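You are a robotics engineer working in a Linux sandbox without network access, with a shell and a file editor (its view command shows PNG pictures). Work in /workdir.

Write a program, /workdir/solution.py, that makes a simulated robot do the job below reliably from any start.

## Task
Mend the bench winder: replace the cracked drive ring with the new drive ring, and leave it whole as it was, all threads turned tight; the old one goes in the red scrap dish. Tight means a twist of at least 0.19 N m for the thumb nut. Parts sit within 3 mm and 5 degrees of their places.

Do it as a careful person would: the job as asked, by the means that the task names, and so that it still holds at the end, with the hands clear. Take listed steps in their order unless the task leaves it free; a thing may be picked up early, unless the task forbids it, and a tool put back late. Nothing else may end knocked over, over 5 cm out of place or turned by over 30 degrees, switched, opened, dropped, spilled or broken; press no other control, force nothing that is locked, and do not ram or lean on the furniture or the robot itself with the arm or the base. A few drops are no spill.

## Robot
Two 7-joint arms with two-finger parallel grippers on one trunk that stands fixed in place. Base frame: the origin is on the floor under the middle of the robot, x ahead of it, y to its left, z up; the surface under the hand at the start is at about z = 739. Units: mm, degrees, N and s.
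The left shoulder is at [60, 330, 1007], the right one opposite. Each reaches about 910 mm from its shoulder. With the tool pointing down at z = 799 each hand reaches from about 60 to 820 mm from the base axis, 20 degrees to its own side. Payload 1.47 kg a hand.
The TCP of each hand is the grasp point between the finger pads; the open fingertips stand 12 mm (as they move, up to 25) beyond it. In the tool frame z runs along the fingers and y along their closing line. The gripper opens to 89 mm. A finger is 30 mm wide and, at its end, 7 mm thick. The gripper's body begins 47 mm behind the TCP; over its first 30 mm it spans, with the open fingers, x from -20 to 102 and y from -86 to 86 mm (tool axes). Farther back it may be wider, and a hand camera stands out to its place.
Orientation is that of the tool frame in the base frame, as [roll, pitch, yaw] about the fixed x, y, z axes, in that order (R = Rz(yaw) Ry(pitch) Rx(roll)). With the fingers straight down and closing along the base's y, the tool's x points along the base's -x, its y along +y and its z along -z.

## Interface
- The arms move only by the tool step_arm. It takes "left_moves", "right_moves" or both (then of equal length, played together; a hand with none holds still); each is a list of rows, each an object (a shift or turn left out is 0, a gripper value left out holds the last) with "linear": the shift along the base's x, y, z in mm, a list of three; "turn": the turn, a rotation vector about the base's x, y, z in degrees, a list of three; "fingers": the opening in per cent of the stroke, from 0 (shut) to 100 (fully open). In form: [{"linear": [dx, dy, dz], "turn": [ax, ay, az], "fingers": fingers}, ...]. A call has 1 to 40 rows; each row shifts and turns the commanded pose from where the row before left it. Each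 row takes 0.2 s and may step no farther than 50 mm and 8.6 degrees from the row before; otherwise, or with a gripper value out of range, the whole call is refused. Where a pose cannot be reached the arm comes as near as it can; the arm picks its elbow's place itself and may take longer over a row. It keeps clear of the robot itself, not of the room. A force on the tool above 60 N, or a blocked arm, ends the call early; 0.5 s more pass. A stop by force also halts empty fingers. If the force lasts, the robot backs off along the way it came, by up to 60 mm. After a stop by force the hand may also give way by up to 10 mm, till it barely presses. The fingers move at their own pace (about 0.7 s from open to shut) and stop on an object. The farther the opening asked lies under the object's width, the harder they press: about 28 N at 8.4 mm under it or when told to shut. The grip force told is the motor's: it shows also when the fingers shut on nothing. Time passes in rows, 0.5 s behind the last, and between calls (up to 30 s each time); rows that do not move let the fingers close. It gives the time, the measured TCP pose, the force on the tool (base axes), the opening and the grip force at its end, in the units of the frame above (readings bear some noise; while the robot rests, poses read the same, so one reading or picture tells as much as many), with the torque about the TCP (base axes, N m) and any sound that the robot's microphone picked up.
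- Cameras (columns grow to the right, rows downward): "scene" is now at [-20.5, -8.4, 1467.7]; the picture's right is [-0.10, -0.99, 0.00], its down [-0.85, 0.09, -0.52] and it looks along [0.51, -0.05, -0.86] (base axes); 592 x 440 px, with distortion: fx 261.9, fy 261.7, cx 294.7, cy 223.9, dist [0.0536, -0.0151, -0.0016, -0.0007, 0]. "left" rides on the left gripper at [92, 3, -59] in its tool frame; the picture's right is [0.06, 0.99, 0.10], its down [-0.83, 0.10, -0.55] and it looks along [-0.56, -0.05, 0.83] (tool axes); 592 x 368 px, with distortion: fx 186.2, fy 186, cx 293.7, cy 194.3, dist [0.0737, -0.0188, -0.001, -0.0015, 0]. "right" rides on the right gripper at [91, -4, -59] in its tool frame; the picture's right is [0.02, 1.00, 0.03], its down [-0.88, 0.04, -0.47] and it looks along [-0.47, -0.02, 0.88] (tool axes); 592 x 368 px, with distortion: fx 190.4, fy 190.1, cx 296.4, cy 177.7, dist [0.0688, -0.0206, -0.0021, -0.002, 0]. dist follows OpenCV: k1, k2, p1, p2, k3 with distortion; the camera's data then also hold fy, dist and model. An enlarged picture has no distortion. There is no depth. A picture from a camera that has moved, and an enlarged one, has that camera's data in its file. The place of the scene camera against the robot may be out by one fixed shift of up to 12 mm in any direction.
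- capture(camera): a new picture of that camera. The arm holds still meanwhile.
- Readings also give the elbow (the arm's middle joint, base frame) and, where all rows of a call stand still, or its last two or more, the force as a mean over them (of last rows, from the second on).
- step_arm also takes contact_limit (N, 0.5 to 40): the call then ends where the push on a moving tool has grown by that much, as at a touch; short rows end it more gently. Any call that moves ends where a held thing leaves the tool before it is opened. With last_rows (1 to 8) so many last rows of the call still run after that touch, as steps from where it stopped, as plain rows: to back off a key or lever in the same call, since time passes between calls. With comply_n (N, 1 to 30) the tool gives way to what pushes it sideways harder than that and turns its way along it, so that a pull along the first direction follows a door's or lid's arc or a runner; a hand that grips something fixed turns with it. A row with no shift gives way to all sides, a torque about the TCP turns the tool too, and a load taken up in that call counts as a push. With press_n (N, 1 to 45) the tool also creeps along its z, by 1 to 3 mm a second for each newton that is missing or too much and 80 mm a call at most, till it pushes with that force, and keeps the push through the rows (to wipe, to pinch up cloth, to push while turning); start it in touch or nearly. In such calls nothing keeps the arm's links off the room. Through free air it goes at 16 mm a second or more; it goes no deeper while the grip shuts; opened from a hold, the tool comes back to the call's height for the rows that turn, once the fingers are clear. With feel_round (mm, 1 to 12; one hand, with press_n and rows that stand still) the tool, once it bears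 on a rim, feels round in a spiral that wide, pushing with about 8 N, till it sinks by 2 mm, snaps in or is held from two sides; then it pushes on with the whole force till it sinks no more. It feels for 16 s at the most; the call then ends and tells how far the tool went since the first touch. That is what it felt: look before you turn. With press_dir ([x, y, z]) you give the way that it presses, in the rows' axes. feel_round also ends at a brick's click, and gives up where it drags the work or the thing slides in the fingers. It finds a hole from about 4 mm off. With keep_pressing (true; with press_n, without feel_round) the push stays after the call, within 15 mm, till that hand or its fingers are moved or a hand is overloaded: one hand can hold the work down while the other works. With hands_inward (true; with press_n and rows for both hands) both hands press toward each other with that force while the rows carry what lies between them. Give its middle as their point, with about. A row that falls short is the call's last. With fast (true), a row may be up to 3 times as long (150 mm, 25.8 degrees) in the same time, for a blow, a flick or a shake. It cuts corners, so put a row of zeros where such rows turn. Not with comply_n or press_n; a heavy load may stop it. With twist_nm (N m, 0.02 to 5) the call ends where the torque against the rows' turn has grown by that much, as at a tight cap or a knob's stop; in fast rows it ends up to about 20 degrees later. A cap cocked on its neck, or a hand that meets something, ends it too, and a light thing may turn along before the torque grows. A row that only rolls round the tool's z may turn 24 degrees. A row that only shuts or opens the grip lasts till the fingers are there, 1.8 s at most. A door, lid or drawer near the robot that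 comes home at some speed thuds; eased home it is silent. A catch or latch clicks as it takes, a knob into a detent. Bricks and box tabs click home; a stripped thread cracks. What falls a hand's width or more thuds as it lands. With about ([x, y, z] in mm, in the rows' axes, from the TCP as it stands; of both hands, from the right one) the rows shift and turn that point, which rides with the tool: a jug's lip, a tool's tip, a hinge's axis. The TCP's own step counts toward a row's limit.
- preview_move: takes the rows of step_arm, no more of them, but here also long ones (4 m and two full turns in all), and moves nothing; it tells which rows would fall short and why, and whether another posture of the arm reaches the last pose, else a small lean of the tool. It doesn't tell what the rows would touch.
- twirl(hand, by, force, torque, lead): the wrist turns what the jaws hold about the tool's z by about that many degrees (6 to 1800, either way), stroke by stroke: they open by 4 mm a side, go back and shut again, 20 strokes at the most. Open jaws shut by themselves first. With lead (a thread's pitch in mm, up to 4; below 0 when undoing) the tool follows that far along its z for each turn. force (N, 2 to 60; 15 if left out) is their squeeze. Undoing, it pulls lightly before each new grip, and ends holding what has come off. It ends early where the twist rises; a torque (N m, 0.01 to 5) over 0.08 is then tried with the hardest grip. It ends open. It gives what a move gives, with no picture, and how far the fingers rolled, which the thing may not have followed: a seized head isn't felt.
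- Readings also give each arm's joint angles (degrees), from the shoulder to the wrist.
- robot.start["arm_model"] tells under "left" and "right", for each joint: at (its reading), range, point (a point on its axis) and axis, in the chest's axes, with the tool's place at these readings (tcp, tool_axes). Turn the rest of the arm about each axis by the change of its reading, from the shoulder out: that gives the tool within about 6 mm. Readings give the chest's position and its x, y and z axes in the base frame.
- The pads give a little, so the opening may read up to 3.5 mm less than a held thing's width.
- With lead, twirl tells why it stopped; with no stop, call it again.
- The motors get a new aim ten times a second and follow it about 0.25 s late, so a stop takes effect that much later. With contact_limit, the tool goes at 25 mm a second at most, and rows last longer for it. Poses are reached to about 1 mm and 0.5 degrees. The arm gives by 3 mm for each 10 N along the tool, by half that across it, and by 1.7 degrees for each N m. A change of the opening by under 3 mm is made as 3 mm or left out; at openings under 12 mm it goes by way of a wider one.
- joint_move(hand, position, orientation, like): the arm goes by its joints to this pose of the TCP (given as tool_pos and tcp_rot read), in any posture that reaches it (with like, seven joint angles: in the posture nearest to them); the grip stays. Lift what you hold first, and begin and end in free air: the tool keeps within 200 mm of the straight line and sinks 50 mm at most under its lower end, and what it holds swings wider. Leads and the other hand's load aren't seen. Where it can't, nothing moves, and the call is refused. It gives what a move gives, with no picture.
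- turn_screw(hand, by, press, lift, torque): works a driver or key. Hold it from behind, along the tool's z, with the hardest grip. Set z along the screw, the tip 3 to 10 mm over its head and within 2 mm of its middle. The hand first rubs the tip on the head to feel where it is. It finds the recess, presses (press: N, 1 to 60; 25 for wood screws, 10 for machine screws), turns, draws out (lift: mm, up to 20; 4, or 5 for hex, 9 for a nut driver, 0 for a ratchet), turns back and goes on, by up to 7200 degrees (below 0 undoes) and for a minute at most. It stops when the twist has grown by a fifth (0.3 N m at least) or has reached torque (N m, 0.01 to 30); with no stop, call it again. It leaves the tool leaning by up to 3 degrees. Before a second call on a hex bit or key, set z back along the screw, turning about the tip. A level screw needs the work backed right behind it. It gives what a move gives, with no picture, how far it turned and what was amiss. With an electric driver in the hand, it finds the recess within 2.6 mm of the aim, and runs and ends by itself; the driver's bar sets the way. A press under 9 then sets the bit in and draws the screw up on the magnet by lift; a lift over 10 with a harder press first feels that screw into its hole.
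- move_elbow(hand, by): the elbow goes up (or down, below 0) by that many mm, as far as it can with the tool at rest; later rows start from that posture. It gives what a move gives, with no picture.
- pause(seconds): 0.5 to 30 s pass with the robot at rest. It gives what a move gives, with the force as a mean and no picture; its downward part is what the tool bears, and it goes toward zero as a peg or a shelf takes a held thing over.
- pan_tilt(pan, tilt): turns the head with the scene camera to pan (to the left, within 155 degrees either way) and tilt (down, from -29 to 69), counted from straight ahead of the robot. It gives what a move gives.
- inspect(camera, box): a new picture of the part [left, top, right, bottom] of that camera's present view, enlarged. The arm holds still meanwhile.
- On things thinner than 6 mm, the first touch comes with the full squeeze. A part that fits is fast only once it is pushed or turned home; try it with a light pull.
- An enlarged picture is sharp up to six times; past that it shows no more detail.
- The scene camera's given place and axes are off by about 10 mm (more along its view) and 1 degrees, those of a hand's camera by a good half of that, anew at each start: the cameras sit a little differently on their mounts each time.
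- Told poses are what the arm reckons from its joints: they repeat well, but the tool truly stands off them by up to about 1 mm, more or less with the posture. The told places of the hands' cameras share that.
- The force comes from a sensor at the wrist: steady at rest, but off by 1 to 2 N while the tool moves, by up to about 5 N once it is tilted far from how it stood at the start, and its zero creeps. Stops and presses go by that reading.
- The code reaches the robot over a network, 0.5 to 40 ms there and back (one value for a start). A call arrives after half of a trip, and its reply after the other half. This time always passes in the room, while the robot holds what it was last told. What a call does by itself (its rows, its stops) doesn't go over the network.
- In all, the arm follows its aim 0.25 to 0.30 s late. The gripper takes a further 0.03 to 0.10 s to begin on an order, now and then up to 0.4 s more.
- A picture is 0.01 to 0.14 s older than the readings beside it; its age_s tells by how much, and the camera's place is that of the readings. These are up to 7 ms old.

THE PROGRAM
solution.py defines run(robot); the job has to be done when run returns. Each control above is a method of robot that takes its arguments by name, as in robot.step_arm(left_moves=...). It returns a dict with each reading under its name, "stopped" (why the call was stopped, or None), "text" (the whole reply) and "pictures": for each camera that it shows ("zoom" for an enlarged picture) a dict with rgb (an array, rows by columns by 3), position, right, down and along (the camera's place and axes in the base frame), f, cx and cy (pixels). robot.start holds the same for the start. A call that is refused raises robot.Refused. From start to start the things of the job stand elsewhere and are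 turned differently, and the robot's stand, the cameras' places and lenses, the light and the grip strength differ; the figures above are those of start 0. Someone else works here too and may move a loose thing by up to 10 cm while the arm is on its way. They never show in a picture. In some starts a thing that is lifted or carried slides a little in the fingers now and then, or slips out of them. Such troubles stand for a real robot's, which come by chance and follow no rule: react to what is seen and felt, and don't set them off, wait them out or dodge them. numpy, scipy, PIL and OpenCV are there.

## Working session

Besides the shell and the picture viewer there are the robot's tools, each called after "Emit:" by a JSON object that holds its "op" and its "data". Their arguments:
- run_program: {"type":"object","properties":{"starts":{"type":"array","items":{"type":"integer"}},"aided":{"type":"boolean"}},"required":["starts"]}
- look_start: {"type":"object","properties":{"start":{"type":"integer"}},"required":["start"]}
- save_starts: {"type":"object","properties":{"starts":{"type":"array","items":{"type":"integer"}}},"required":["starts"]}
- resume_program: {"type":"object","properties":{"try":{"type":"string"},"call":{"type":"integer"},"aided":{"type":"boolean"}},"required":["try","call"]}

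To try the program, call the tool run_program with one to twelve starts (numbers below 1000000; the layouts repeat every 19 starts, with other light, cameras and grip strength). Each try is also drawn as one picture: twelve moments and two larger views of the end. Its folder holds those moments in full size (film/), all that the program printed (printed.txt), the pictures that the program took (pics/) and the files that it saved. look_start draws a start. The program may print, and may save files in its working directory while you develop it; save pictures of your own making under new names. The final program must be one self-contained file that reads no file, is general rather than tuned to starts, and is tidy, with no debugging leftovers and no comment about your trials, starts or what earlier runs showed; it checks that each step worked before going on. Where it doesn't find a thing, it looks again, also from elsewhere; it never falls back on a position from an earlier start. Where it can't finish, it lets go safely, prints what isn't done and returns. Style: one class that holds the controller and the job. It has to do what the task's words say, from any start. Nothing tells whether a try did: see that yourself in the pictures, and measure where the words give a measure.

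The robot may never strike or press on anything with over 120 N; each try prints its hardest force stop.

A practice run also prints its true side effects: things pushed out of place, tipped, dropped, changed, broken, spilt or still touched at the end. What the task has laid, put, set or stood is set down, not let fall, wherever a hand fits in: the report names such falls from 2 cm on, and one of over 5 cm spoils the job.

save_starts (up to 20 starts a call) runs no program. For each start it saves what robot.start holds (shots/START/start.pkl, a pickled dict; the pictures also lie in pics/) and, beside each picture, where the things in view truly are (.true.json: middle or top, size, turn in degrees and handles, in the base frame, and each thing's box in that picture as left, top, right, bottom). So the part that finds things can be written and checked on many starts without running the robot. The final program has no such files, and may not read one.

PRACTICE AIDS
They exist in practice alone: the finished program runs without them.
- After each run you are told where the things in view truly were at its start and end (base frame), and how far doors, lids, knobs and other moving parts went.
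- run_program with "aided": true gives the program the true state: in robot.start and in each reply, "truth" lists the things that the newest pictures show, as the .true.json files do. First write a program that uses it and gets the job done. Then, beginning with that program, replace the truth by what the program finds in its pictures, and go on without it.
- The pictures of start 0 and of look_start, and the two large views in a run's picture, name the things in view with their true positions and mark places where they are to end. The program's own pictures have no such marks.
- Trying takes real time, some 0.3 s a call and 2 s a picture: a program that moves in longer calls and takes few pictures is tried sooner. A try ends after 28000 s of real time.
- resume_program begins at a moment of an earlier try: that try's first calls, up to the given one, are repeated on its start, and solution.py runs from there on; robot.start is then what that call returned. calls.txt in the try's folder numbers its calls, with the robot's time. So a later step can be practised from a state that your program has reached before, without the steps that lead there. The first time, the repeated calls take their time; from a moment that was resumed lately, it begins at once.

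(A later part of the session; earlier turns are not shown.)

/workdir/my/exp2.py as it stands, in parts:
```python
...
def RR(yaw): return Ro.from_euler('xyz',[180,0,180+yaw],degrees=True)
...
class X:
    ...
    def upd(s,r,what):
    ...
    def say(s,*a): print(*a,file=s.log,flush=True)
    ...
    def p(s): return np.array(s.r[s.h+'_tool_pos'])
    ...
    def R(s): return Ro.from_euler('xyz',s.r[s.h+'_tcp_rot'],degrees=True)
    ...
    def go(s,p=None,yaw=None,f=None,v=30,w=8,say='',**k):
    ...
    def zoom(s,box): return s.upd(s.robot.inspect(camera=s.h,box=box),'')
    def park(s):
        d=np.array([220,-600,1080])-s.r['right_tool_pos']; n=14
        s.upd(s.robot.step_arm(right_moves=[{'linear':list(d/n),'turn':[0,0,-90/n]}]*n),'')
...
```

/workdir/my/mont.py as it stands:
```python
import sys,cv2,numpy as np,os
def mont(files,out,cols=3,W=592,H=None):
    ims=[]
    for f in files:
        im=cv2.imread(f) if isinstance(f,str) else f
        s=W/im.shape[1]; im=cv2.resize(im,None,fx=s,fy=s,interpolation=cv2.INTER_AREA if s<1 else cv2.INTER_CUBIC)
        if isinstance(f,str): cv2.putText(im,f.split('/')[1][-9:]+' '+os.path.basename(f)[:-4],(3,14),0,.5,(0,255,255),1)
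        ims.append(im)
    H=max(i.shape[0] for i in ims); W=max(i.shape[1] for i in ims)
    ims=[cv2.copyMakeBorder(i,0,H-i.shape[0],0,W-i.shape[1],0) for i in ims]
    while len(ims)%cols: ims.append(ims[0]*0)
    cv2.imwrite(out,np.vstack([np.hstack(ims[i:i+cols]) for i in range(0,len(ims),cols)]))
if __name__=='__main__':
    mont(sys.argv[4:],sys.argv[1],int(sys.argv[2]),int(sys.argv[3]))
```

```bash
cd /workdir; cat runs/007*/log.txt
```

```text
start t 0.0 379.3 264.6 1120.2 | -180.0 0.0 179.9 F 0.0 -0.1 0.2 Mz 0.0 gap 88.8 0.1
undo0 t 11.6 464.5 85.9 841.7 | 179.8 0.2 20.0 F -4.0 0.5 0.2 Mz 0.0 gap 28.0 22.5
undo1 t 18.5 464.4 85.9 843.3 | 179.8 0.2 20.2 F -4.7 1.1 0.8 Mz -0.01 gap 28.0 22.5
undo2 t 25.5 464.6 86.0 843.8 | 179.9 0.3 20.2 F -4.9 1.1 1.3 Mz -0.02 gap 28.0 22.4
undo3 t 32.5 464.1 85.6 844.4 | -180.0 0.1 20.3 F -4.5 0.9 1.2 Mz -0.01 gap 27.6 22.3
undo4 t 39.4 464.0 85.7 845.7 | 179.9 0.6 20.2 F -5.2 0.8 2.5 Mz -0.01 gap 27.6 22.0
undo5 t 46.4 464.7 85.9 846.3 | 179.9 0.3 20.5 F -5.1 1.4 0.9 Mz -0.01 gap 27.6 22.0
undo6 t 53.3 464.7 86.0 847.9 | 179.9 0.4 20.3 F -4.8 1.4 0.9 Mz -0.02 gap 27.6 21.9
undo7 t 60.2 464.9 86.1 848.3 | 179.9 0.4 20.1 F -5.0 0.7 0.7 Mz -0.01 gap 27.6 22.6
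undo8 t 67.1 464.7 86.1 849.2 | 179.9 0.2 20.4 F -4.9 0.6 0.7 Mz -0.01 gap 27.6 21.9
undo9 t 74.0 464.4 85.8 850.1 | -179.9 0.3 20.4 F -4.3 1.0 1.2 Mz -0.01 gap 27.6 22.7
pull t 75.4 464.4 85.8 850.1 | -179.8 0.3 20.5 F -4.3 0.9 -0.2 Mz 0.02 gap 27.6 22.1 stopped in row 5 (left hand): the force on the tool changed by as much as was asked; the commanded pose now li
   TRUE thumb nut 466.0 86.0 826.0 yaw -83.0 tilt 0 [820.0, 833.0] rel [ 1.7  0.5 24.1]
undo10 t 83.0 464.4 85.7 848.2 | -180.0 0.4 20.4 F -4.5 0.7 0.4 Mz -0.01 gap 27.6 22.5
pull t 84.4 464.4 85.8 848.2 | 179.9 0.5 20.5 F -4.0 0.4 0.2 Mz 0.0 gap 27.6 22.8 stopped in row 4 (left hand): the force on the tool changed by as much as was asked; the commanded pose now li
   TRUE thumb nut 466.0 86.0 827.0 yaw 97.0 tilt 0 [821.0, 833.0] rel [ 1.8  0.3 21.2]
undo11 t 92.0 465.2 85.9 849.0 | -179.8 0.1 20.3 F -4.0 0.0 1.1 Mz 0.0 gap 27.6 22.2
pull t 94.2 466.1 86.5 856.9 | -179.8 -0.2 19.9 F 0.1 -0.3 -0.7 Mz 0.0 gap 27.6 22.2
   TRUE thumb nut 467.0 87.0 835.0 yaw -83.0 tilt 1 [829.0, 842.0] rel [ 0.9 -0.1 21.9]
put t 102.8 356.3 96.5 766.8 | 179.9 0.1 -159.7 F 0.1 -0.5 0.4 Mz 0.0 gap 27.6 22.3 stopped in row 7 (left hand): the force on the tool changed by as much as was asked; the commanded pose now li
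   TRUE thumb nut 356.0 96.0 745.0 yaw 97.0 tilt 0 [739.0, 751.0] rel [  1.1  -1.1 130.7]
collar t 111.4 465.7 86.4 875.9 | 179.8 0.1 -159.7 F 0.2 -0.4 -0.7 Mz 0.0 gap 28.8 21.7
put t 117.1 356.2 21.4 765.4 | 179.8 0.1 -159.7 F 0.0 -0.4 0.4 Mz 0.0 gap 28.8 22.2 stopped in row 8 (left hand): the force on the tool changed by as much as was asked; the commanded pose now li
   TRUE clamp collar 355.0 21.0 745.0 yaw -88.0 tilt 0 [739.0, 750.0] rel [  2.   -0.5 131.2]
old t 126.9 466.1 86.1 876.0 | 179.8 -0.2 -179.7 F 0.1 -0.3 -0.6 Mz 0.0 gap 43.6 22.4
put t 133.3 431.0 -135.9 769.1 | 179.9 0.1 170.1 F -0.1 -0.6 0.4 Mz 0.01 gap 43.6 22.3 stopped in row 8 (left hand): the force on the tool changed by as much as was asked; the commanded pose now li
   TRUE cracked drive ring 431.0 -136.0 750.0 yaw -98.0 tilt 0 [743.0, 757.0] rel [ -0.6  -0.3 125.5]
   TRUE new drive ring 389.0 197.0 746.0 yaw 134.0 tilt 0 [739.0, 752.0] rel [ -0.4  -1.  129.5]
pick t 142.3 390.2 197.8 764.2 | -179.9 -0.1 -160.0 F 0.3 -1.0 0.5 Mz -0.01 gap 43.6 21.2
   TRUE new drive ring 388.0 199.0 857.0 yaw 134.0 tilt 0 [850.0, 864.0] rel [ 1.3  0.6 18.7]
ring on t 149.6 466.5 86.7 830.6 | -179.9 -0.1 -179.9 F 0.0 -0.7 0.2 Mz 0.0 gap 43.6 20.8 stopped in row 14 (left hand): the force on the tool changed by as much as was asked; the commanded pose now l
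   TRUE new drive ring 465.0 87.0 812.0 yaw 114.0 tilt 0 [805.0, 819.0] rel [ 1.9  0.9 64.2]
   TRUE clamp collar 355.0 21.0 745.0 yaw -88.0 tilt 0 [739.0, 750.0] rel [  0.7  -0.5 130.7]
pick t 157.8 354.9 21.9 766.0 | -180.0 0.0 -160.1 F 0.0 -0.2 0.4 Mz 0.01 gap 28.8 21.6
   TRUE clamp collar 356.0 22.0 856.0 yaw -88.0 tilt 0 [850.0, 861.0] rel [-0.1 -0.3 20.6]
collar on t 163.4 466.5 86.7 845.7 | -179.9 0.0 -160.1 F -0.1 -0.5 0.3 Mz 0.0 gap 28.8 22.3 stopped in row 7 (left hand): the force on the tool changed by as much as was asked; the commanded pose now li
   TRUE clamp collar 466.0 87.0 825.0 yaw -88.0 tilt 0 [819.0, 830.0] rel [-0.1 -0.3 50.4]
   TRUE thumb nut 356.0 96.0 745.0 yaw 97.0 tilt 0 [739.0, 751.0] rel [  1.   -0.4 131.6]
pick t 170.6 356.7 97.1 766.4 | -180.0 0.0 -160.1 F 0.1 -0.3 0.0 Mz 0.0 gap 27.6 23.1
   TRUE thumb nut 356.0 97.0 856.0 yaw 97.0 tilt 0 [849.0, 862.0] rel [ 1.   0.6 20.8]
nut on t 179.2 467.5 87.6 856.9 | -179.9 0.1 19.9 F 0.0 -0.4 0.7 Mz 0.0 gap 27.6 23.3 stopped in row 4 (left hand): the force on the tool changed by as much as was asked; the commanded pose now li
   TRUE thumb nut 469.0 88.0 836.0 yaw -82.0 tilt 1 [830.0, 843.0] rel [ 1.6  0.2 20.9]
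do0 t 182.8 466.9 87.0 849.6 | -180.0 0.1 -160.0 F 0.4 -2.1 -0.3 Mz 0.0 gap 27.6 23.4
   TRUE thumb nut 466.0 87.0 829.0 yaw 98.0 tilt 0 [823.0, 836.0] rel [ 0.9  0.3 20.6]
do1 t 190.5 463.4 85.4 849.6 | -180.0 -0.3 -160.0 F -6.9 -3.5 4.7 Mz 0.02 gap 27.6 22.2
   TRUE thumb nut 466.0 86.0 827.0 yaw -82.0 tilt 0 [821.0, 833.0] rel [-2.8 -0.3 22.6]
do2 t 198.6 463.4 85.6 848.4 | 179.9 -0.4 -160.2 F -5.5 -3.3 2.5 Mz 0.02 gap 27.6 22.3
   TRUE thumb nut 466.0 86.0 826.0 yaw 98.0 tilt 0 [820.0, 832.0] rel [-2.7 -0.5 22.4]
do3 t 206.8 463.3 85.5 847.6 | 180.0 -0.4 -160.0 F -7.0 -3.2 4.5 Mz 0.02 gap 27.6 22.0
do4 t 214.9 463.9 85.5 846.4 | 180.0 -0.3 -159.9 F -4.8 -3.5 3.2 Mz 0.01 gap 27.6 22.4
do5 t 223.0 463.5 85.3 844.7 | -180.0 -0.4 -160.1 F -6.9 -2.8 4.1 Mz 0.02 gap 27.6 22.2
do6 t 231.1 463.3 85.4 842.5 | -180.0 -0.4 -160.0 F -6.8 -3.5 4.4 Mz 0.02 gap 27.6 21.7
do7 t 239.2 463.5 85.4 841.5 | 179.9 -0.3 -160.1 F -6.7 -3.2 4.4 Mz 0.02 gap 27.6 22.3
do8 t 247.3 463.3 85.5 840.4 | 179.9 -0.3 -160.3 F -6.8 -3.1 5.1 Mz 0.03 gap 27.6 22.3
do9 t 255.6 463.8 85.2 839.3 | 179.9 -0.3 -160.0 F -6.7 -3.0 4.3 Mz 0.02 gap 27.6 22.4
do10 t 261.1 467.5 86.7 838.4 | 179.7 0.1 17.1 F 0.8 -0.8 0.9 Mz 0.0 gap 27.6 22.6 stopped in row 2 (left hand): the torque grew by the amount asked; the commanded pose is now the measured one
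   TRUE thumb nut 466.0 86.0 822.0 yaw -86.0 tilt 0 [815.0, 828.0] rel [-1.6  0.1 16.4]
```

```bash
cd /workdir; cat >> my/exp2.py <<'E'
    def proj(s,P):
        st=s.robot.start; p=st['pictures']['left']
        if not hasattr(s,'mount'):
            R0=Ro.from_euler('xyz',st['left_tcp_rot'],degrees=True)
            s.mount=(R0.inv().apply(p['position']-st['left_tool_pos']),R0.inv().apply([p['right'],p['down'],p['along']]))
        q=s.mount[1]@(s.R.inv().apply(np.array(P)-s.p)-s.mount[0])
        return p['cx']+p['f']*q[0]/q[2],p['cy']+p['f']*q[1]/q[2],p['f']/q[2]
    def shot(s,P,rad,tag):
        u,v,k=s.proj(P); h=max(31,rad*k); w=h*592/368
        box=[int(max(0,u-w)),int(max(0,v-h)),int(min(592,u+w)),int(min(368,v+h))]
        s.keep(s.zoom(box)['pictures']['zoom'],tag)
    def keep(s,pic,tag):
        s.shots=getattr(s,'shots',[])+[dict(pic=pic,tag=tag,pos=s.p,rot=s.r['left_tcp_rot'],T=dict(s.T))]
    def dump(s): pickle.dump(s.shots,open('shots.pkl','wb'))
E
cat my/exp2.py - > solution.py <<'E'
def run(robot):
    x=X(robot); x.park()
    T=dict(x.T); n=T['thumb nut']; c=np.array([*n['centre'][:2],n['foot_top_z'][1]])
    x.go([220,600,1080],90,say='side')
    x.upd(robot.pan_tilt(pan=3,tilt=54),'')
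    x.keep(robot.capture(camera='scene')['pictures']['scene'],'scene')
    x.keep(robot.inspect(camera='scene',box=[156,116,436,324])['pictures']['zoom'],'scenezoom')
    x.go(c+[-40,0,130],20)
    x.keep(robot.capture(camera='left')['pictures']['left'],'wide')
    x.shot(c,30,'nut')
    for yaw,ox,oy,h in [(20,0,0,40),(20,30,50,50),(20,30,-50,50),(110,0,0,40),(200,0,0,40),(200,90,0,50),(200,20,0,120)]:
        x.go(c-RR(yaw).apply([ox,oy,h]),yaw,say='v')
        x.shot(c,22,'nut')
    n=x.T['new drive ring']; c=np.array([*n['centre'][:2],n['foot_top_z'][1]])
    x.go(c+[0,0,130],45,say='ring')
    x.keep(x.upd(robot.capture(camera='left'),'')['pictures']['left'],'wide')
    n=x.T['new drive ring']; c=np.array([*n['centre'][:2],n['foot_top_z'][1]])
    x.shot(c,35,'ring')
    x.go(c+[0,0,50],45)
    x.shot(c,30,'ring')
    x.dump()
    if abs(T['thumb nut']['centre'][0]-466)<1:
        for d in [(0,0,0)]*3+[(.3,0,0)]*4+[(-.3,0,0)]*4+[(0,0,20),(0,0,-20)]*3+[(20,0,0),(-20,0,0)]*2+[(0,0,1)]*3:
            x.go(x.a+d); x.say(d,np.round(x.p-x.a,1),x.r['left_tcp_rot'])
E
```

```text
(no output)
```

Emit:
{"op": "run_program", "data": {"starts": [0,2,6,9,14,15,17,18], "aided": true}}

```text
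start 0: the program ran to its end; ended at 51 s after 51 calls; force stops 0; side effects: none; picture: runs/008_start0/film.png
truly, at the start (base frame, mm): new drive ring middle [389.0, 197.0, 746.0], turned 134.0 degrees; clamp collar middle [466.0, 86.0, 808.0], turned -88.0 degrees; thumb nut middle [466.0, 86.0, 820.0], turned -88.0 degrees; cracked drive ring middle [466.0, 86.0, 795.0], turned -88.0 degrees; red scrap dish top [430.0, -136.0, 743.0], turned -105.0 degrees; scrap dish middle [430.0, -136.0, 754.0], turned -105.0 degrees; leaflet middle [714.0, 138.0, 867.0], turned -80.0 degrees; bust section middle [440.0, -330.0, 757.0], turned -127.0 degrees; waist section middle [551.0, -349.0, 760.0], turned -151.0 degrees
truly, at the end (base frame, mm): new drive ring middle [364.0, 122.0, 746.0], turned 125.0 degrees; clamp collar middle [466.0, 86.0, 808.0], turned -88.0 degrees; thumb nut middle [466.0, 86.0, 820.0], turned -88.0 degrees; cracked drive ring middle [466.0, 86.0, 795.0], turned -88.0 degrees; red scrap dish top [430.0, -136.0, 743.0], turned -105.0 degrees; leaflet middle [714.0, 138.0, 867.0], turned -80.0 degrees; scrap dish middle [430.0, -136.0, 754.0], turned -105.0 degrees; hip section middle [415.0, -496.0, 763.0], turned -35.0 degrees

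start 2: the program ran to its end; ended at 36 s after 27 calls; force stops 0; side effects: none; picture: runs/008_start2/film.png
truly, at the start (base frame, mm): new drive ring middle [606.0, 169.0, 755.0], turned -79.0 degrees; clamp collar middle [695.0, 62.0, 811.0], turned -93.0 degrees; thumb nut middle [695.0, 62.0, 822.0], turned -93.0 degrees; cracked drive ring middle [695.0, 62.0, 800.0], turned -93.0 degrees; red scrap dish top [642.0, -167.0, 753.0], turned -93.0 degrees
truly, at the end (base frame, mm): new drive ring middle [605.0, 121.0, 755.0], turned -88.0 degrees; clamp collar middle [695.0, 62.0, 811.0], turned -93.0 degrees; thumb nut middle [695.0, 62.0, 822.0], turned -93.0 degrees; cracked drive ring middle [695.0, 62.0, 800.0], turned -93.0 degrees; red scrap dish top [642.0, -167.0, 753.0], turned -93.0 degrees; leaflet middle [909.0, 43.0, 879.0], turned -78.0 degrees; scrap dish middle [642.0, -167.0, 764.0], turned -93.0 degrees

start 6: the program ran to its end; ended at 31 s after 27 calls; force stops 0; side effects: none; picture: runs/008_start6/film.png
truly, at the start (base frame, mm): new drive ring middle [543.0, 204.0, 741.0], turned 92.0 degrees; clamp collar middle [554.0, 71.0, 803.0], turned -94.0 degrees; thumb nut middle [554.0, 71.0, 815.0], turned -94.0 degrees; cracked drive ring middle [554.0, 71.0, 790.0], turned -94.0 degrees; red scrap dish top [509.0, -172.0, 738.0], turned -92.0 degrees; scrap dish middle [509.0, -172.0, 748.0], turned -92.0 degrees; bust section middle [423.0, -386.0, 752.0], turned -105.0 degrees; waist section middle [568.0, -381.0, 755.0], turned -81.0 degrees; leaflet middle [772.0, -35.0, 876.0], turned -90.0 degrees; shoulder section middle [602.0, -473.0, 762.0], turned -97.0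 degrees
truly, at the end (base frame, mm): new drive ring middle [543.0, 204.0, 741.0], turned 92.0 degrees; clamp collar middle [554.0, 71.0, 803.0], turned -94.0 degrees; thumb nut middle [554.0, 71.0, 815.0], turned -94.0 degrees; cracked drive ring middle [554.0, 71.0, 790.0], turned -94.0 degrees; red scrap dish top [509.0, -172.0, 738.0], turned -92.0 degrees; leaflet middle [772.0, -35.0, 876.0], turned -90.0 degrees; scrap dish middle [509.0, -172.0, 748.0], turned -92.0 degrees; hip section middle [504.0, -540.0, 757.0], turned -44.0 degrees; cast iron foot middle [493.0, -671.0, 751.0], turned -65.0 degrees; bust section middle [423.0, -386.0, 752.0], turned -105.0 degrees

start 9: the program ran to its end; ended at 32 s after 27 calls; force stops 0; side effects: none; picture: runs/008_start9/film.png
truly, at the start (base frame, mm): new drive ring middle [364.0, 333.0, 754.0], turned -141.0 degrees; clamp collar middle [353.0, 90.0, 816.0], turned -89.0 degrees; thumb nut middle [353.0, 90.0, 828.0], turned -89.0 degrees; cracked drive ring middle [353.0, 90.0, 804.0], turned -89.0 degrees; red scrap dish top [320.0, -169.0, 751.0], turned -89.0 degrees; leaflet middle [610.0, 80.0, 873.0], turned -79.0 degrees; scrap dish middle [320.0, -169.0, 760.0], turned -89.0 degrees; waist section middle [479.0, -311.0, 770.0], turned -139.0 degrees; bust section middle [354.0, -343.0, 765.0], turned -121.0 degrees
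truly, at the end (base frame, mm): new drive ring middle [364.0, 333.0, 754.0], turned -141.0 degrees; clamp collar middle [353.0, 90.0, 816.0], turned -89.0 degrees; thumb nut middle [353.0, 90.0, 828.0], turned -89.0 degrees; cracked drive ring middle [353.0, 90.0, 804.0], turned -89.0 degrees; red scrap dish top [320.0, -169.0, 751.0], turned -89.0 degrees; hip section middle [342.0, -525.0, 768.0], turned -104.0 degrees; leaflet middle [610.0, 80.0, 873.0], turned -79.0 degrees; shoulder section middle [418.0, -442.0, 775.0], turned -99.0 degrees; cast iron foot middle [479.0, -596.0, 763.0], turned -105.0 degrees; bust section middle [354.0, -343.0, 765.0], turned -121.0 degrees

start 14: the program ran to its end; ended at 33 s after 27 calls; force stops 0; side effects: none; picture: runs/008_start14/film.png
truly, at the start (base frame, mm): new drive ring middle [349.0, 96.0, 749.0], turned 176.0 degrees; clamp collar middle [383.0, -17.0, 811.0], turned -93.0 degrees; thumb nut middle [383.0, -17.0, 823.0], turned -93.0 degrees; cracked drive ring middle [383.0, -17.0, 799.0], turned -93.0 degrees; red scrap dish top [346.0, -258.0, 746.0], turned -93.0 degrees; leaflet middle [612.0, 34.0, 875.0], turned -106.0 degrees; scrap dish middle [346.0, -258.0, 757.0], turned -93.0 degrees; bust section middle [366.0, -413.0, 760.0], turned -121.0 degrees; waist section middle [485.0, -399.0, 762.0], turned -56.0 degrees
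truly, at the end (base frame, mm): new drive ring middle [349.0, 96.0, 749.0], turned 176.0 degrees; clamp collar middle [383.0, -17.0, 811.0], turned -93.0 degrees; thumb nut middle [383.0, -17.0, 823.0], turned -93.0 degrees; cracked drive ring middle [383.0, -17.0, 799.0], turned -93.0 degrees; red scrap dish top [346.0, -258.0, 746.0], turned -93.0 degrees; leaflet middle [612.0, 34.0, 875.0], turned -106.0 degrees; hip section middle [357.0, -582.0, 767.0], turned -70.0 degrees; scrap dish middle [346.0, -258.0, 757.0], turned -93.0 degrees; bust section middle [366.0, -413.0, 760.0], turned -121.0 degrees; shoulder section middle [464.0, -529.0, 773.0], turned -98.0 degrees; cast iron foot middle [400.0, -778.0, 759.0], turned -147.0 degrees

start 15: the program ran to its end; ended at 33 s after 27 calls; force stops 0; side effects: none; picture: runs/008_start15/film.png
truly, at the start (base frame, mm): new drive ring middle [720.0, 201.0, 741.0], turned -160.0 degrees; clamp collar middle [695.0, 53.0, 796.0], turned -87.0 degrees; thumb nut middle [695.0, 53.0, 807.0], turned -87.0 degrees; cracked drive ring middle [695.0, 53.0, 785.0], turned -87.0 degrees; red scrap dish top [669.0, -214.0, 739.0], turned -92.0 degrees; scrap dish middle [669.0, -214.0, 749.0], turned -92.0 degrees; bust section middle [614.0, -372.0, 754.0], turned -93.0 degrees
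truly, at the end (base frame, mm): new drive ring middle [720.0, 201.0, 741.0], turned -160.0 degrees; clamp collar middle [695.0, 53.0, 796.0], turned -87.0 degrees; thumb nut middle [695.0, 53.0, 807.0], turned -87.0 degrees; cracked drive ring middle [695.0, 53.0, 785.0], turned -87.0 degrees; red scrap dish top [669.0, -214.0, 739.0], turned -92.0 degrees; leaflet middle [926.0, -32.0, 874.0], turned -88.0 degrees; scrap dish middle [669.0, -214.0, 749.0], turned -92.0 degrees

start 17: the program ran to its end; ended at 32 s after 27 calls; force stops 0; side effects: none; picture: runs/008_start17/film.png
truly, at the start (base frame, mm): new drive ring middle [323.0, 93.0, 748.0], turned 37.0 degrees; clamp collar middle [376.0, -13.0, 809.0], turned -93.0 degrees; thumb nut middle [376.0, -13.0, 821.0], turned -93.0 degrees; cracked drive ring middle [376.0, -13.0, 797.0], turned -93.0 degrees; red scrap dish top [341.0, -250.0, 746.0], turned -78.0 degrees; leaflet middle [574.0, -141.0, 882.0], turned -95.0 degrees; scrap dish middle [341.0, -250.0, 757.0], turned -78.0 degrees; waist section middle [410.0, -416.0, 765.0], turned -62.0 degrees; bust section middle [288.0, -385.0, 761.0], turned -105.0 degrees; shoulder section middle [490.0, -523.0, 769.0], turned -123.0 degrees; hip section middle [347.0, -532.0, 765.0], turned -116.0 degrees
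truly, at the end (base frame, mm): new drive ring middle [323.0, 93.0, 748.0], turned 37.0 degrees; clamp collar middle [376.0, -13.0, 809.0], turned -93.0 degrees; thumb nut middle [376.0, -13.0, 821.0], turned -93.0 degrees; cracked drive ring middle [376.0, -13.0, 797.0], turned -93.0 degrees; red scrap dish top [341.0, -250.0, 746.0], turned -78.0 degrees; leaflet middle [574.0, -141.0, 882.0], turned -95.0 degrees; scrap dish middle [341.0, -250.0, 757.0], turned -78.0 degrees; hip section middle [347.0, -532.0, 765.0], turned -116.0 degrees; cast iron foot middle [363.0, -736.0, 757.0], turned -112.0 degrees; bust section middle [288.0, -385.0, 761.0], turned -105.0 degrees; waist section middle [410.0, -416.0, 765.0], turned -62.0 degrees; shoulder section middle [490.0, -523.0, 769.0], turned -123.0 degrees

start 18: the program ran to its end; ended at 36 s after 27 calls; force stops 0; side effects: none; picture: runs/008_start18/film.png
truly, at the start (base frame, mm): new drive ring middle [455.0, 44.0, 755.0], turned 152.0 degrees; clamp collar middle [441.0, -69.0, 817.0], turned -97.0 degrees; thumb nut middle [441.0, -69.0, 829.0], turned -97.0 degrees; cracked drive ring middle [441.0, -69.0, 805.0], turned -97.0 degrees; red scrap dish top [374.0, -321.0, 752.0], turned -84.0 degrees; leaflet middle [634.0, -92.0, 888.0], turned -97.0 degrees; scrap dish middle [374.0, -321.0, 762.0], turned -84.0 degrees; bust section middle [314.0, -456.0, 768.0], turned -39.0 degrees; waist section middle [429.0, -485.0, 769.0], turned -145.0 degrees
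truly, at the end (base frame, mm): new drive ring middle [473.0, 96.0, 755.0], turned 152.0 degrees; clamp collar middle [441.0, -69.0, 817.0], turned -97.0 degrees; thumb nut middle [441.0, -69.0, 829.0], turned -97.0 degrees; cracked drive ring middle [441.0, -69.0, 805.0], turned -97.0 degrees; red scrap dish top [374.0, -321.0, 752.0], turned -84.0 degrees; leaflet middle [634.0, -92.0, 888.0], turned -97.0 degrees; hip section middle [300.0, -630.0, 772.0], turned -122.0 degrees; bust section middle [314.0, -456.0, 768.0], turned -39.0 degrees; shoulder section middle [424.0, -613.0, 777.0], turned -82.0 degrees; scrap dish middle [374.0, -321.0, 762.0], turned -84.0 degrees; waist section middle [429.0, -485.0, 769.0], turned -145.0 degrees; cast iron foot middle [412.0, -746.0, 766.0], turned -107.0 degrees
```

```bash
cd /workdir; ls runs; tail -24 runs/*_start0/log.txt; grep -h "reach" runs/00[89]*/log.txt runs/01*/log.txt
```

```text
002_start19
003_start19
004_start19
005_start19
006_start19
007_start19
008_start0
008_start14
008_start15
008_start17
008_start18
008_start2
008_start6
008_start9
(0, 0, 0) [-0.1 -1.1  0.3] [-179.9, -0.1, -135.0]
(0, 0, 0) [ 0.  -1.1  0.4] [-179.9, -0.1, -135.0]
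(0, 0, 0) [ 0.  -1.1  0.4] [-179.9, -0.1, -135.0]
(0.3, 0, 0) [-0.3 -1.1  0.4] [-179.9, -0.1, -135.0]
(0.3, 0, 0) [ 0.6 -1.1  0.5] [-179.9, -0.1, -135.0]
(0.3, 0, 0) [ 0.2 -1.2  0.5] [-179.9, -0.1, -135.0]
(0.3, 0, 0) [-0.1 -1.2  0.5] [-179.9, -0.1, -135.0]
(-0.3, 0, 0) [ 0.2 -1.2  0.5] [-179.9, -0.1, -135.0]
(-0.3, 0, 0) [ 0.5 -1.2  0.5] [-179.9, -0.1, -135.0]
(-0.3, 0, 0) [ 0.8 -1.2  0.5] [-179.9, -0.1, -135.0]
(-0.3, 0, 0) [-0.3 -1.2  0.2] [-179.9, -0.1, -135.0]
(0, 0, 20) [-0.1 -0.4  0.4] [-179.8, -0.1, -135.0]
(0, 0, -20) [ 0.6 -1.5  0.1] [-179.9, -0.1, -135.1]
(0, 0, 20) [ 0.  -0.2 -0.1] [-179.9, -0.1, -135.0]
(0, 0, -20) [ 0.6 -1.1  0.4] [-179.9, -0.1, -135.1]
(0, 0, 20) [ 0.2 -1.1  0.3] [-179.9, -0.1, -135.0]
(0, 0, -20) [ 0.5 -0.3  0.1] [-179.9, -0.2, -135.0]
(20, 0, 0) [-0.2 -0.8  0.1] [-180.0, -0.1, -135.1]
(-20, 0, 0) [ 0.3 -0.9  0.4] [-179.8, 0.0, -135.0]
(20, 0, 0) [ 0.5 -0.9  0.2] [-179.9, -0.1, -135.1]
(-20, 0, 0) [ 0.  -1.   0.6] [-179.8, -0.1, -135.0]
(0, 0, 1) [ 0.  -0.6  0.3] [-179.9, -0.1, -135.0]
(0, 0, 1) [ 0.2 -0.7  0.7] [-179.9, -0.1, -135.0]
(0, 0, 1) [ 0.  -0.8  0.4] [-179.9, -0.1, -135.1]
v t 16.2 714.0 36.4 858.1 | 179.9 0.1 -160.1 F 0.0 0.0 -0.4 Mz 0.01 gap 88.9 0.1 left hand out of reach, approached as far as the arm can: row 1 (row 1: the arm is stretched; short by 4.0 mm 
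v t 17.9 715.2 45.4 872.3 | -179.8 0.0 -159.8 F -0.2 0.1 -0.4 Mz 0.0 gap 88.8 0.0 left hand out of reach, approached as far as the arm can: row 2 (row 2: the arm is stretched; short by 32.0 mmgrep: runs/01*/log.txt: No such file or directory
```

```bash
cd /workdir; cat > /tmp/m.py <<'E'
import pickle,glob,sys; sys.path.insert(0,'my')
from mont import mont
S=[pickle.load(open(f,'rb')) for f in sorted(glob.glob('runs/008_*/shots.pkl'))]
g=lambda s:s['pic']['rgb'][:,:,::-1]
mont([g(s[1]) for s in S],'my/a.png',4,450)
mont([g(s[i]) for s in S for i in (2,4,5,8,9,12,13)],'my/b.png',7,260)
E
python3 /tmp/m.py
```

```text
(no output)
```

View /workdir/my/a.png

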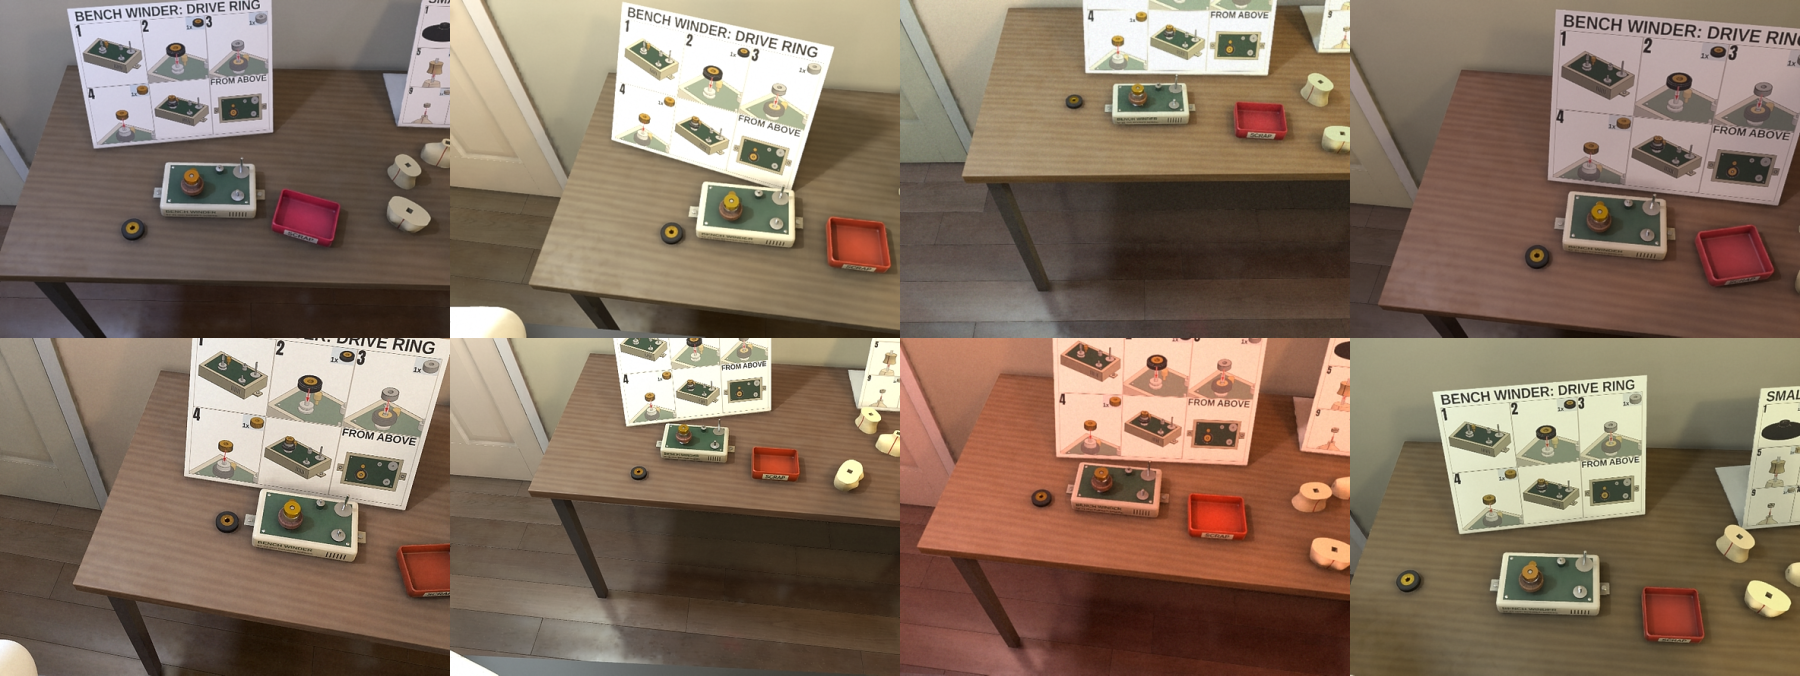

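View /workdir/my/b.png

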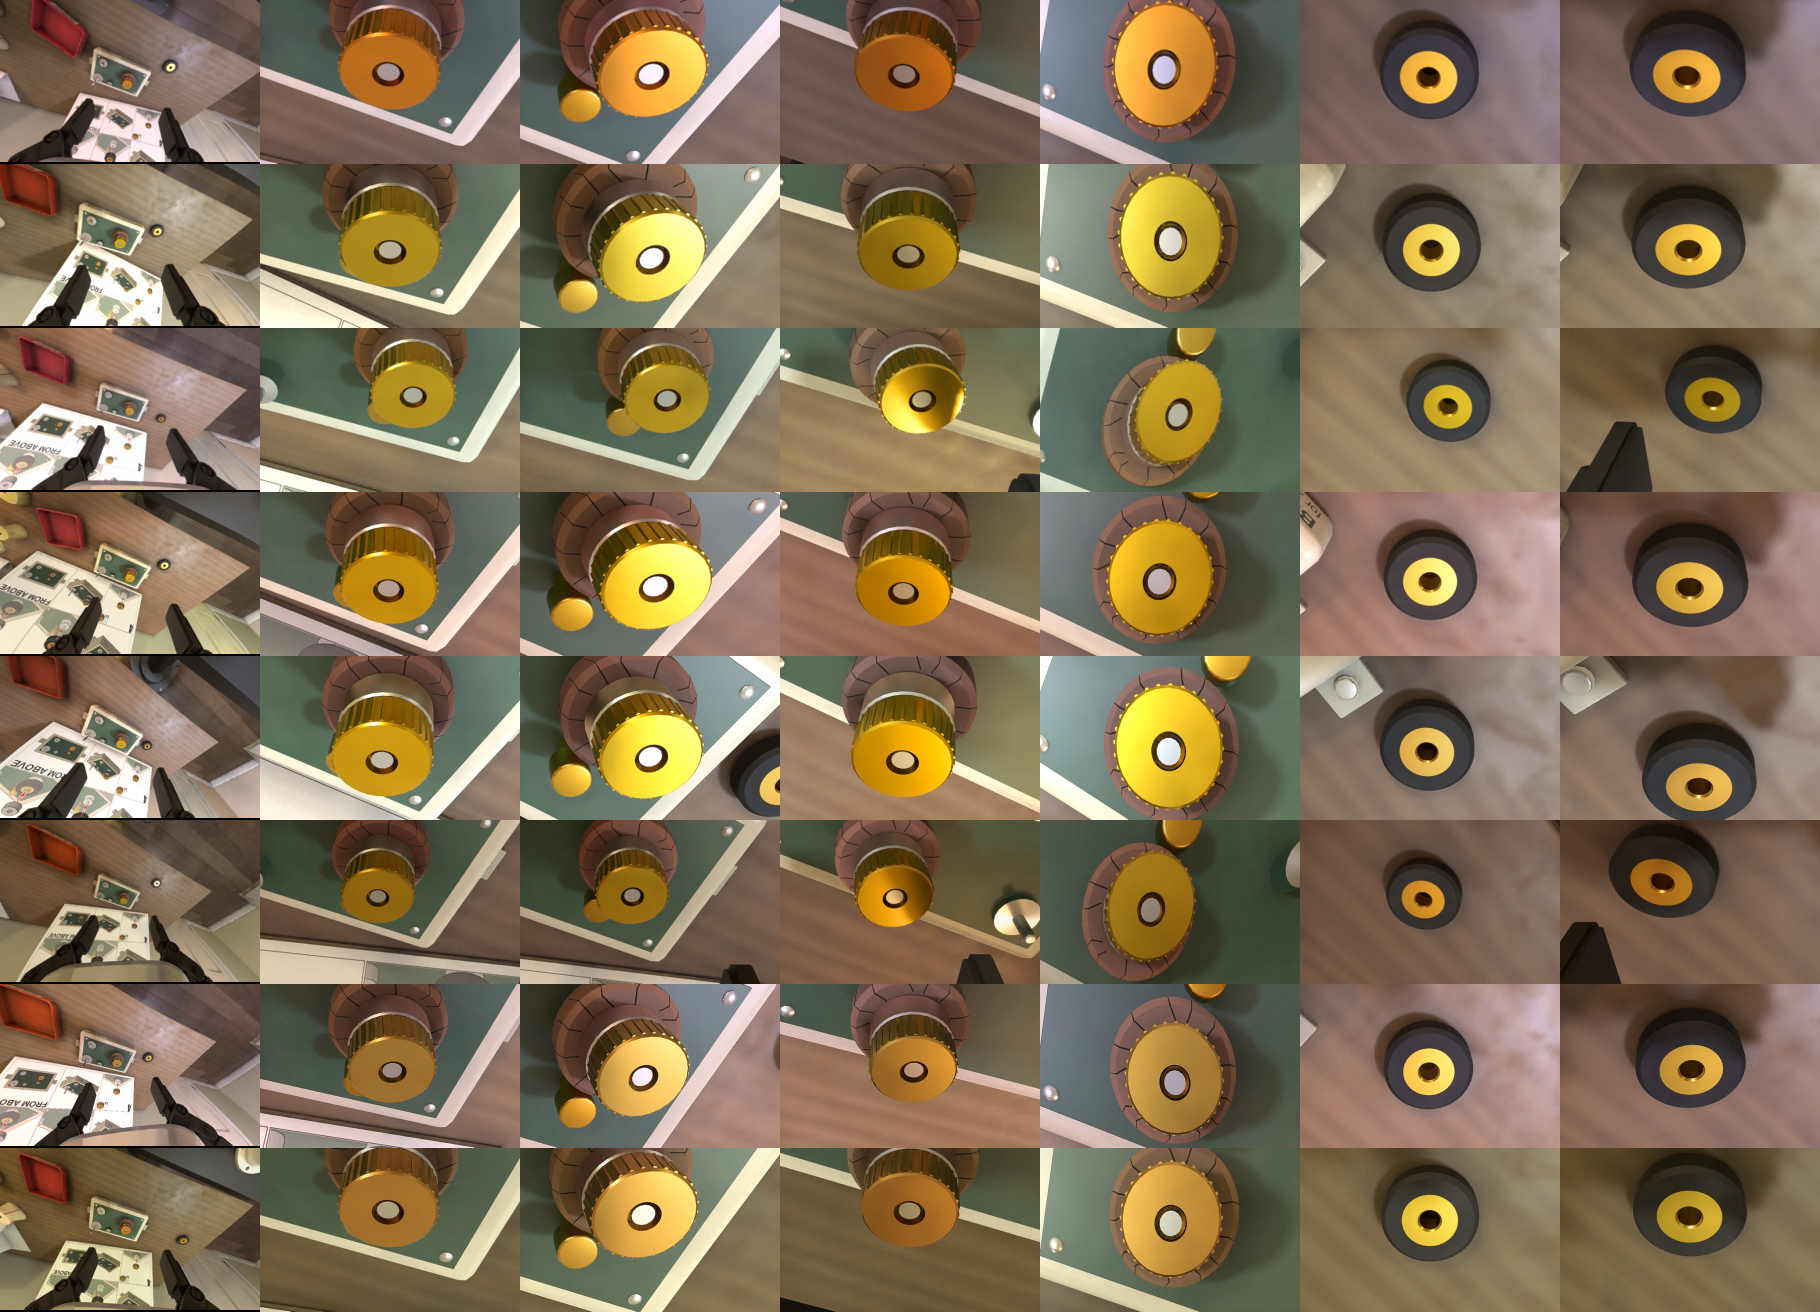

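```bash
cd /workdir; cat > my/vis0.py <<'E'
import numpy as np, cv2
from scipy.spatial.transform import Rotation
from scipy.optimize import least_squares
def axes(p): return np.array([p['right'],p['down'],p['along']])
def project(p,P):
    q=(np.asarray(P,float)-p['position'])@axes(p).T
    z=np.maximum(q[...,2],1e-3); x=np.clip(q[...,0]/z,-9,9); y=np.clip(q[...,1]/z,-9,9)
    if p.get('dist') is not None:
        k1,k2,p1,p2,k3=p['dist']; r=np.minimum(x*x+y*y,3.2); k=1+r*(k1+r*(k2+r*k3))
        x,y=x*k+2*p1*x*y+p2*(r+2*x*x),y*k+p1*(r+2*y*y)+2*p2*x*y
    return p['cx']+p['f']*x,p['cy']+p.get('fy',p['f'])*y
def sample(p,P):
    u,v=project(p,P)
    return cv2.remap(p['rgb'].astype(np.float32),(u-.5).astype(np.float32),(v-.5).astype(np.float32),cv2.INTER_CUBIC,borderMode=cv2.BORDER_REPLICATE)
def plan(p,c,half,res):
    t=np.arange(-half,half+res/2,res); P=np.zeros((len(t),len(t),3))+c; P[...,0]+=t[:,None]; P[...,1]+=t[None,:]
    return sample(p,P),P
E
cat > /tmp/m.py <<'E'
import pickle,glob,sys; sys.path.insert(0,'my')
from mont import mont
from vis0 import *
S=[pickle.load(open(f,'rb')) for f in sorted(glob.glob('runs/008_*/shots.pkl'))]
ims=[]
s=S[0]
T=s[2]['T']; c=np.array([466,86,826.3])
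for P,i,h,res in [([466,46,739+36],2,150,.5),([466,46,739+36],1,150,.5),(c,9,20,1/15),(c,4,20,1/15),([364,122,752.5],12,30,.1),([430,-136,769],2,100,1/3)]:
    im,_=plan(s[i]['pic'],np.array(P),h,res); ims.append(np.clip(im[::-1,::-1,::-1],0,255).astype(np.uint8))
mont(ims,'my/a.png',3,601)
E
python3 /tmp/m.py
```

```text
(no output)
```

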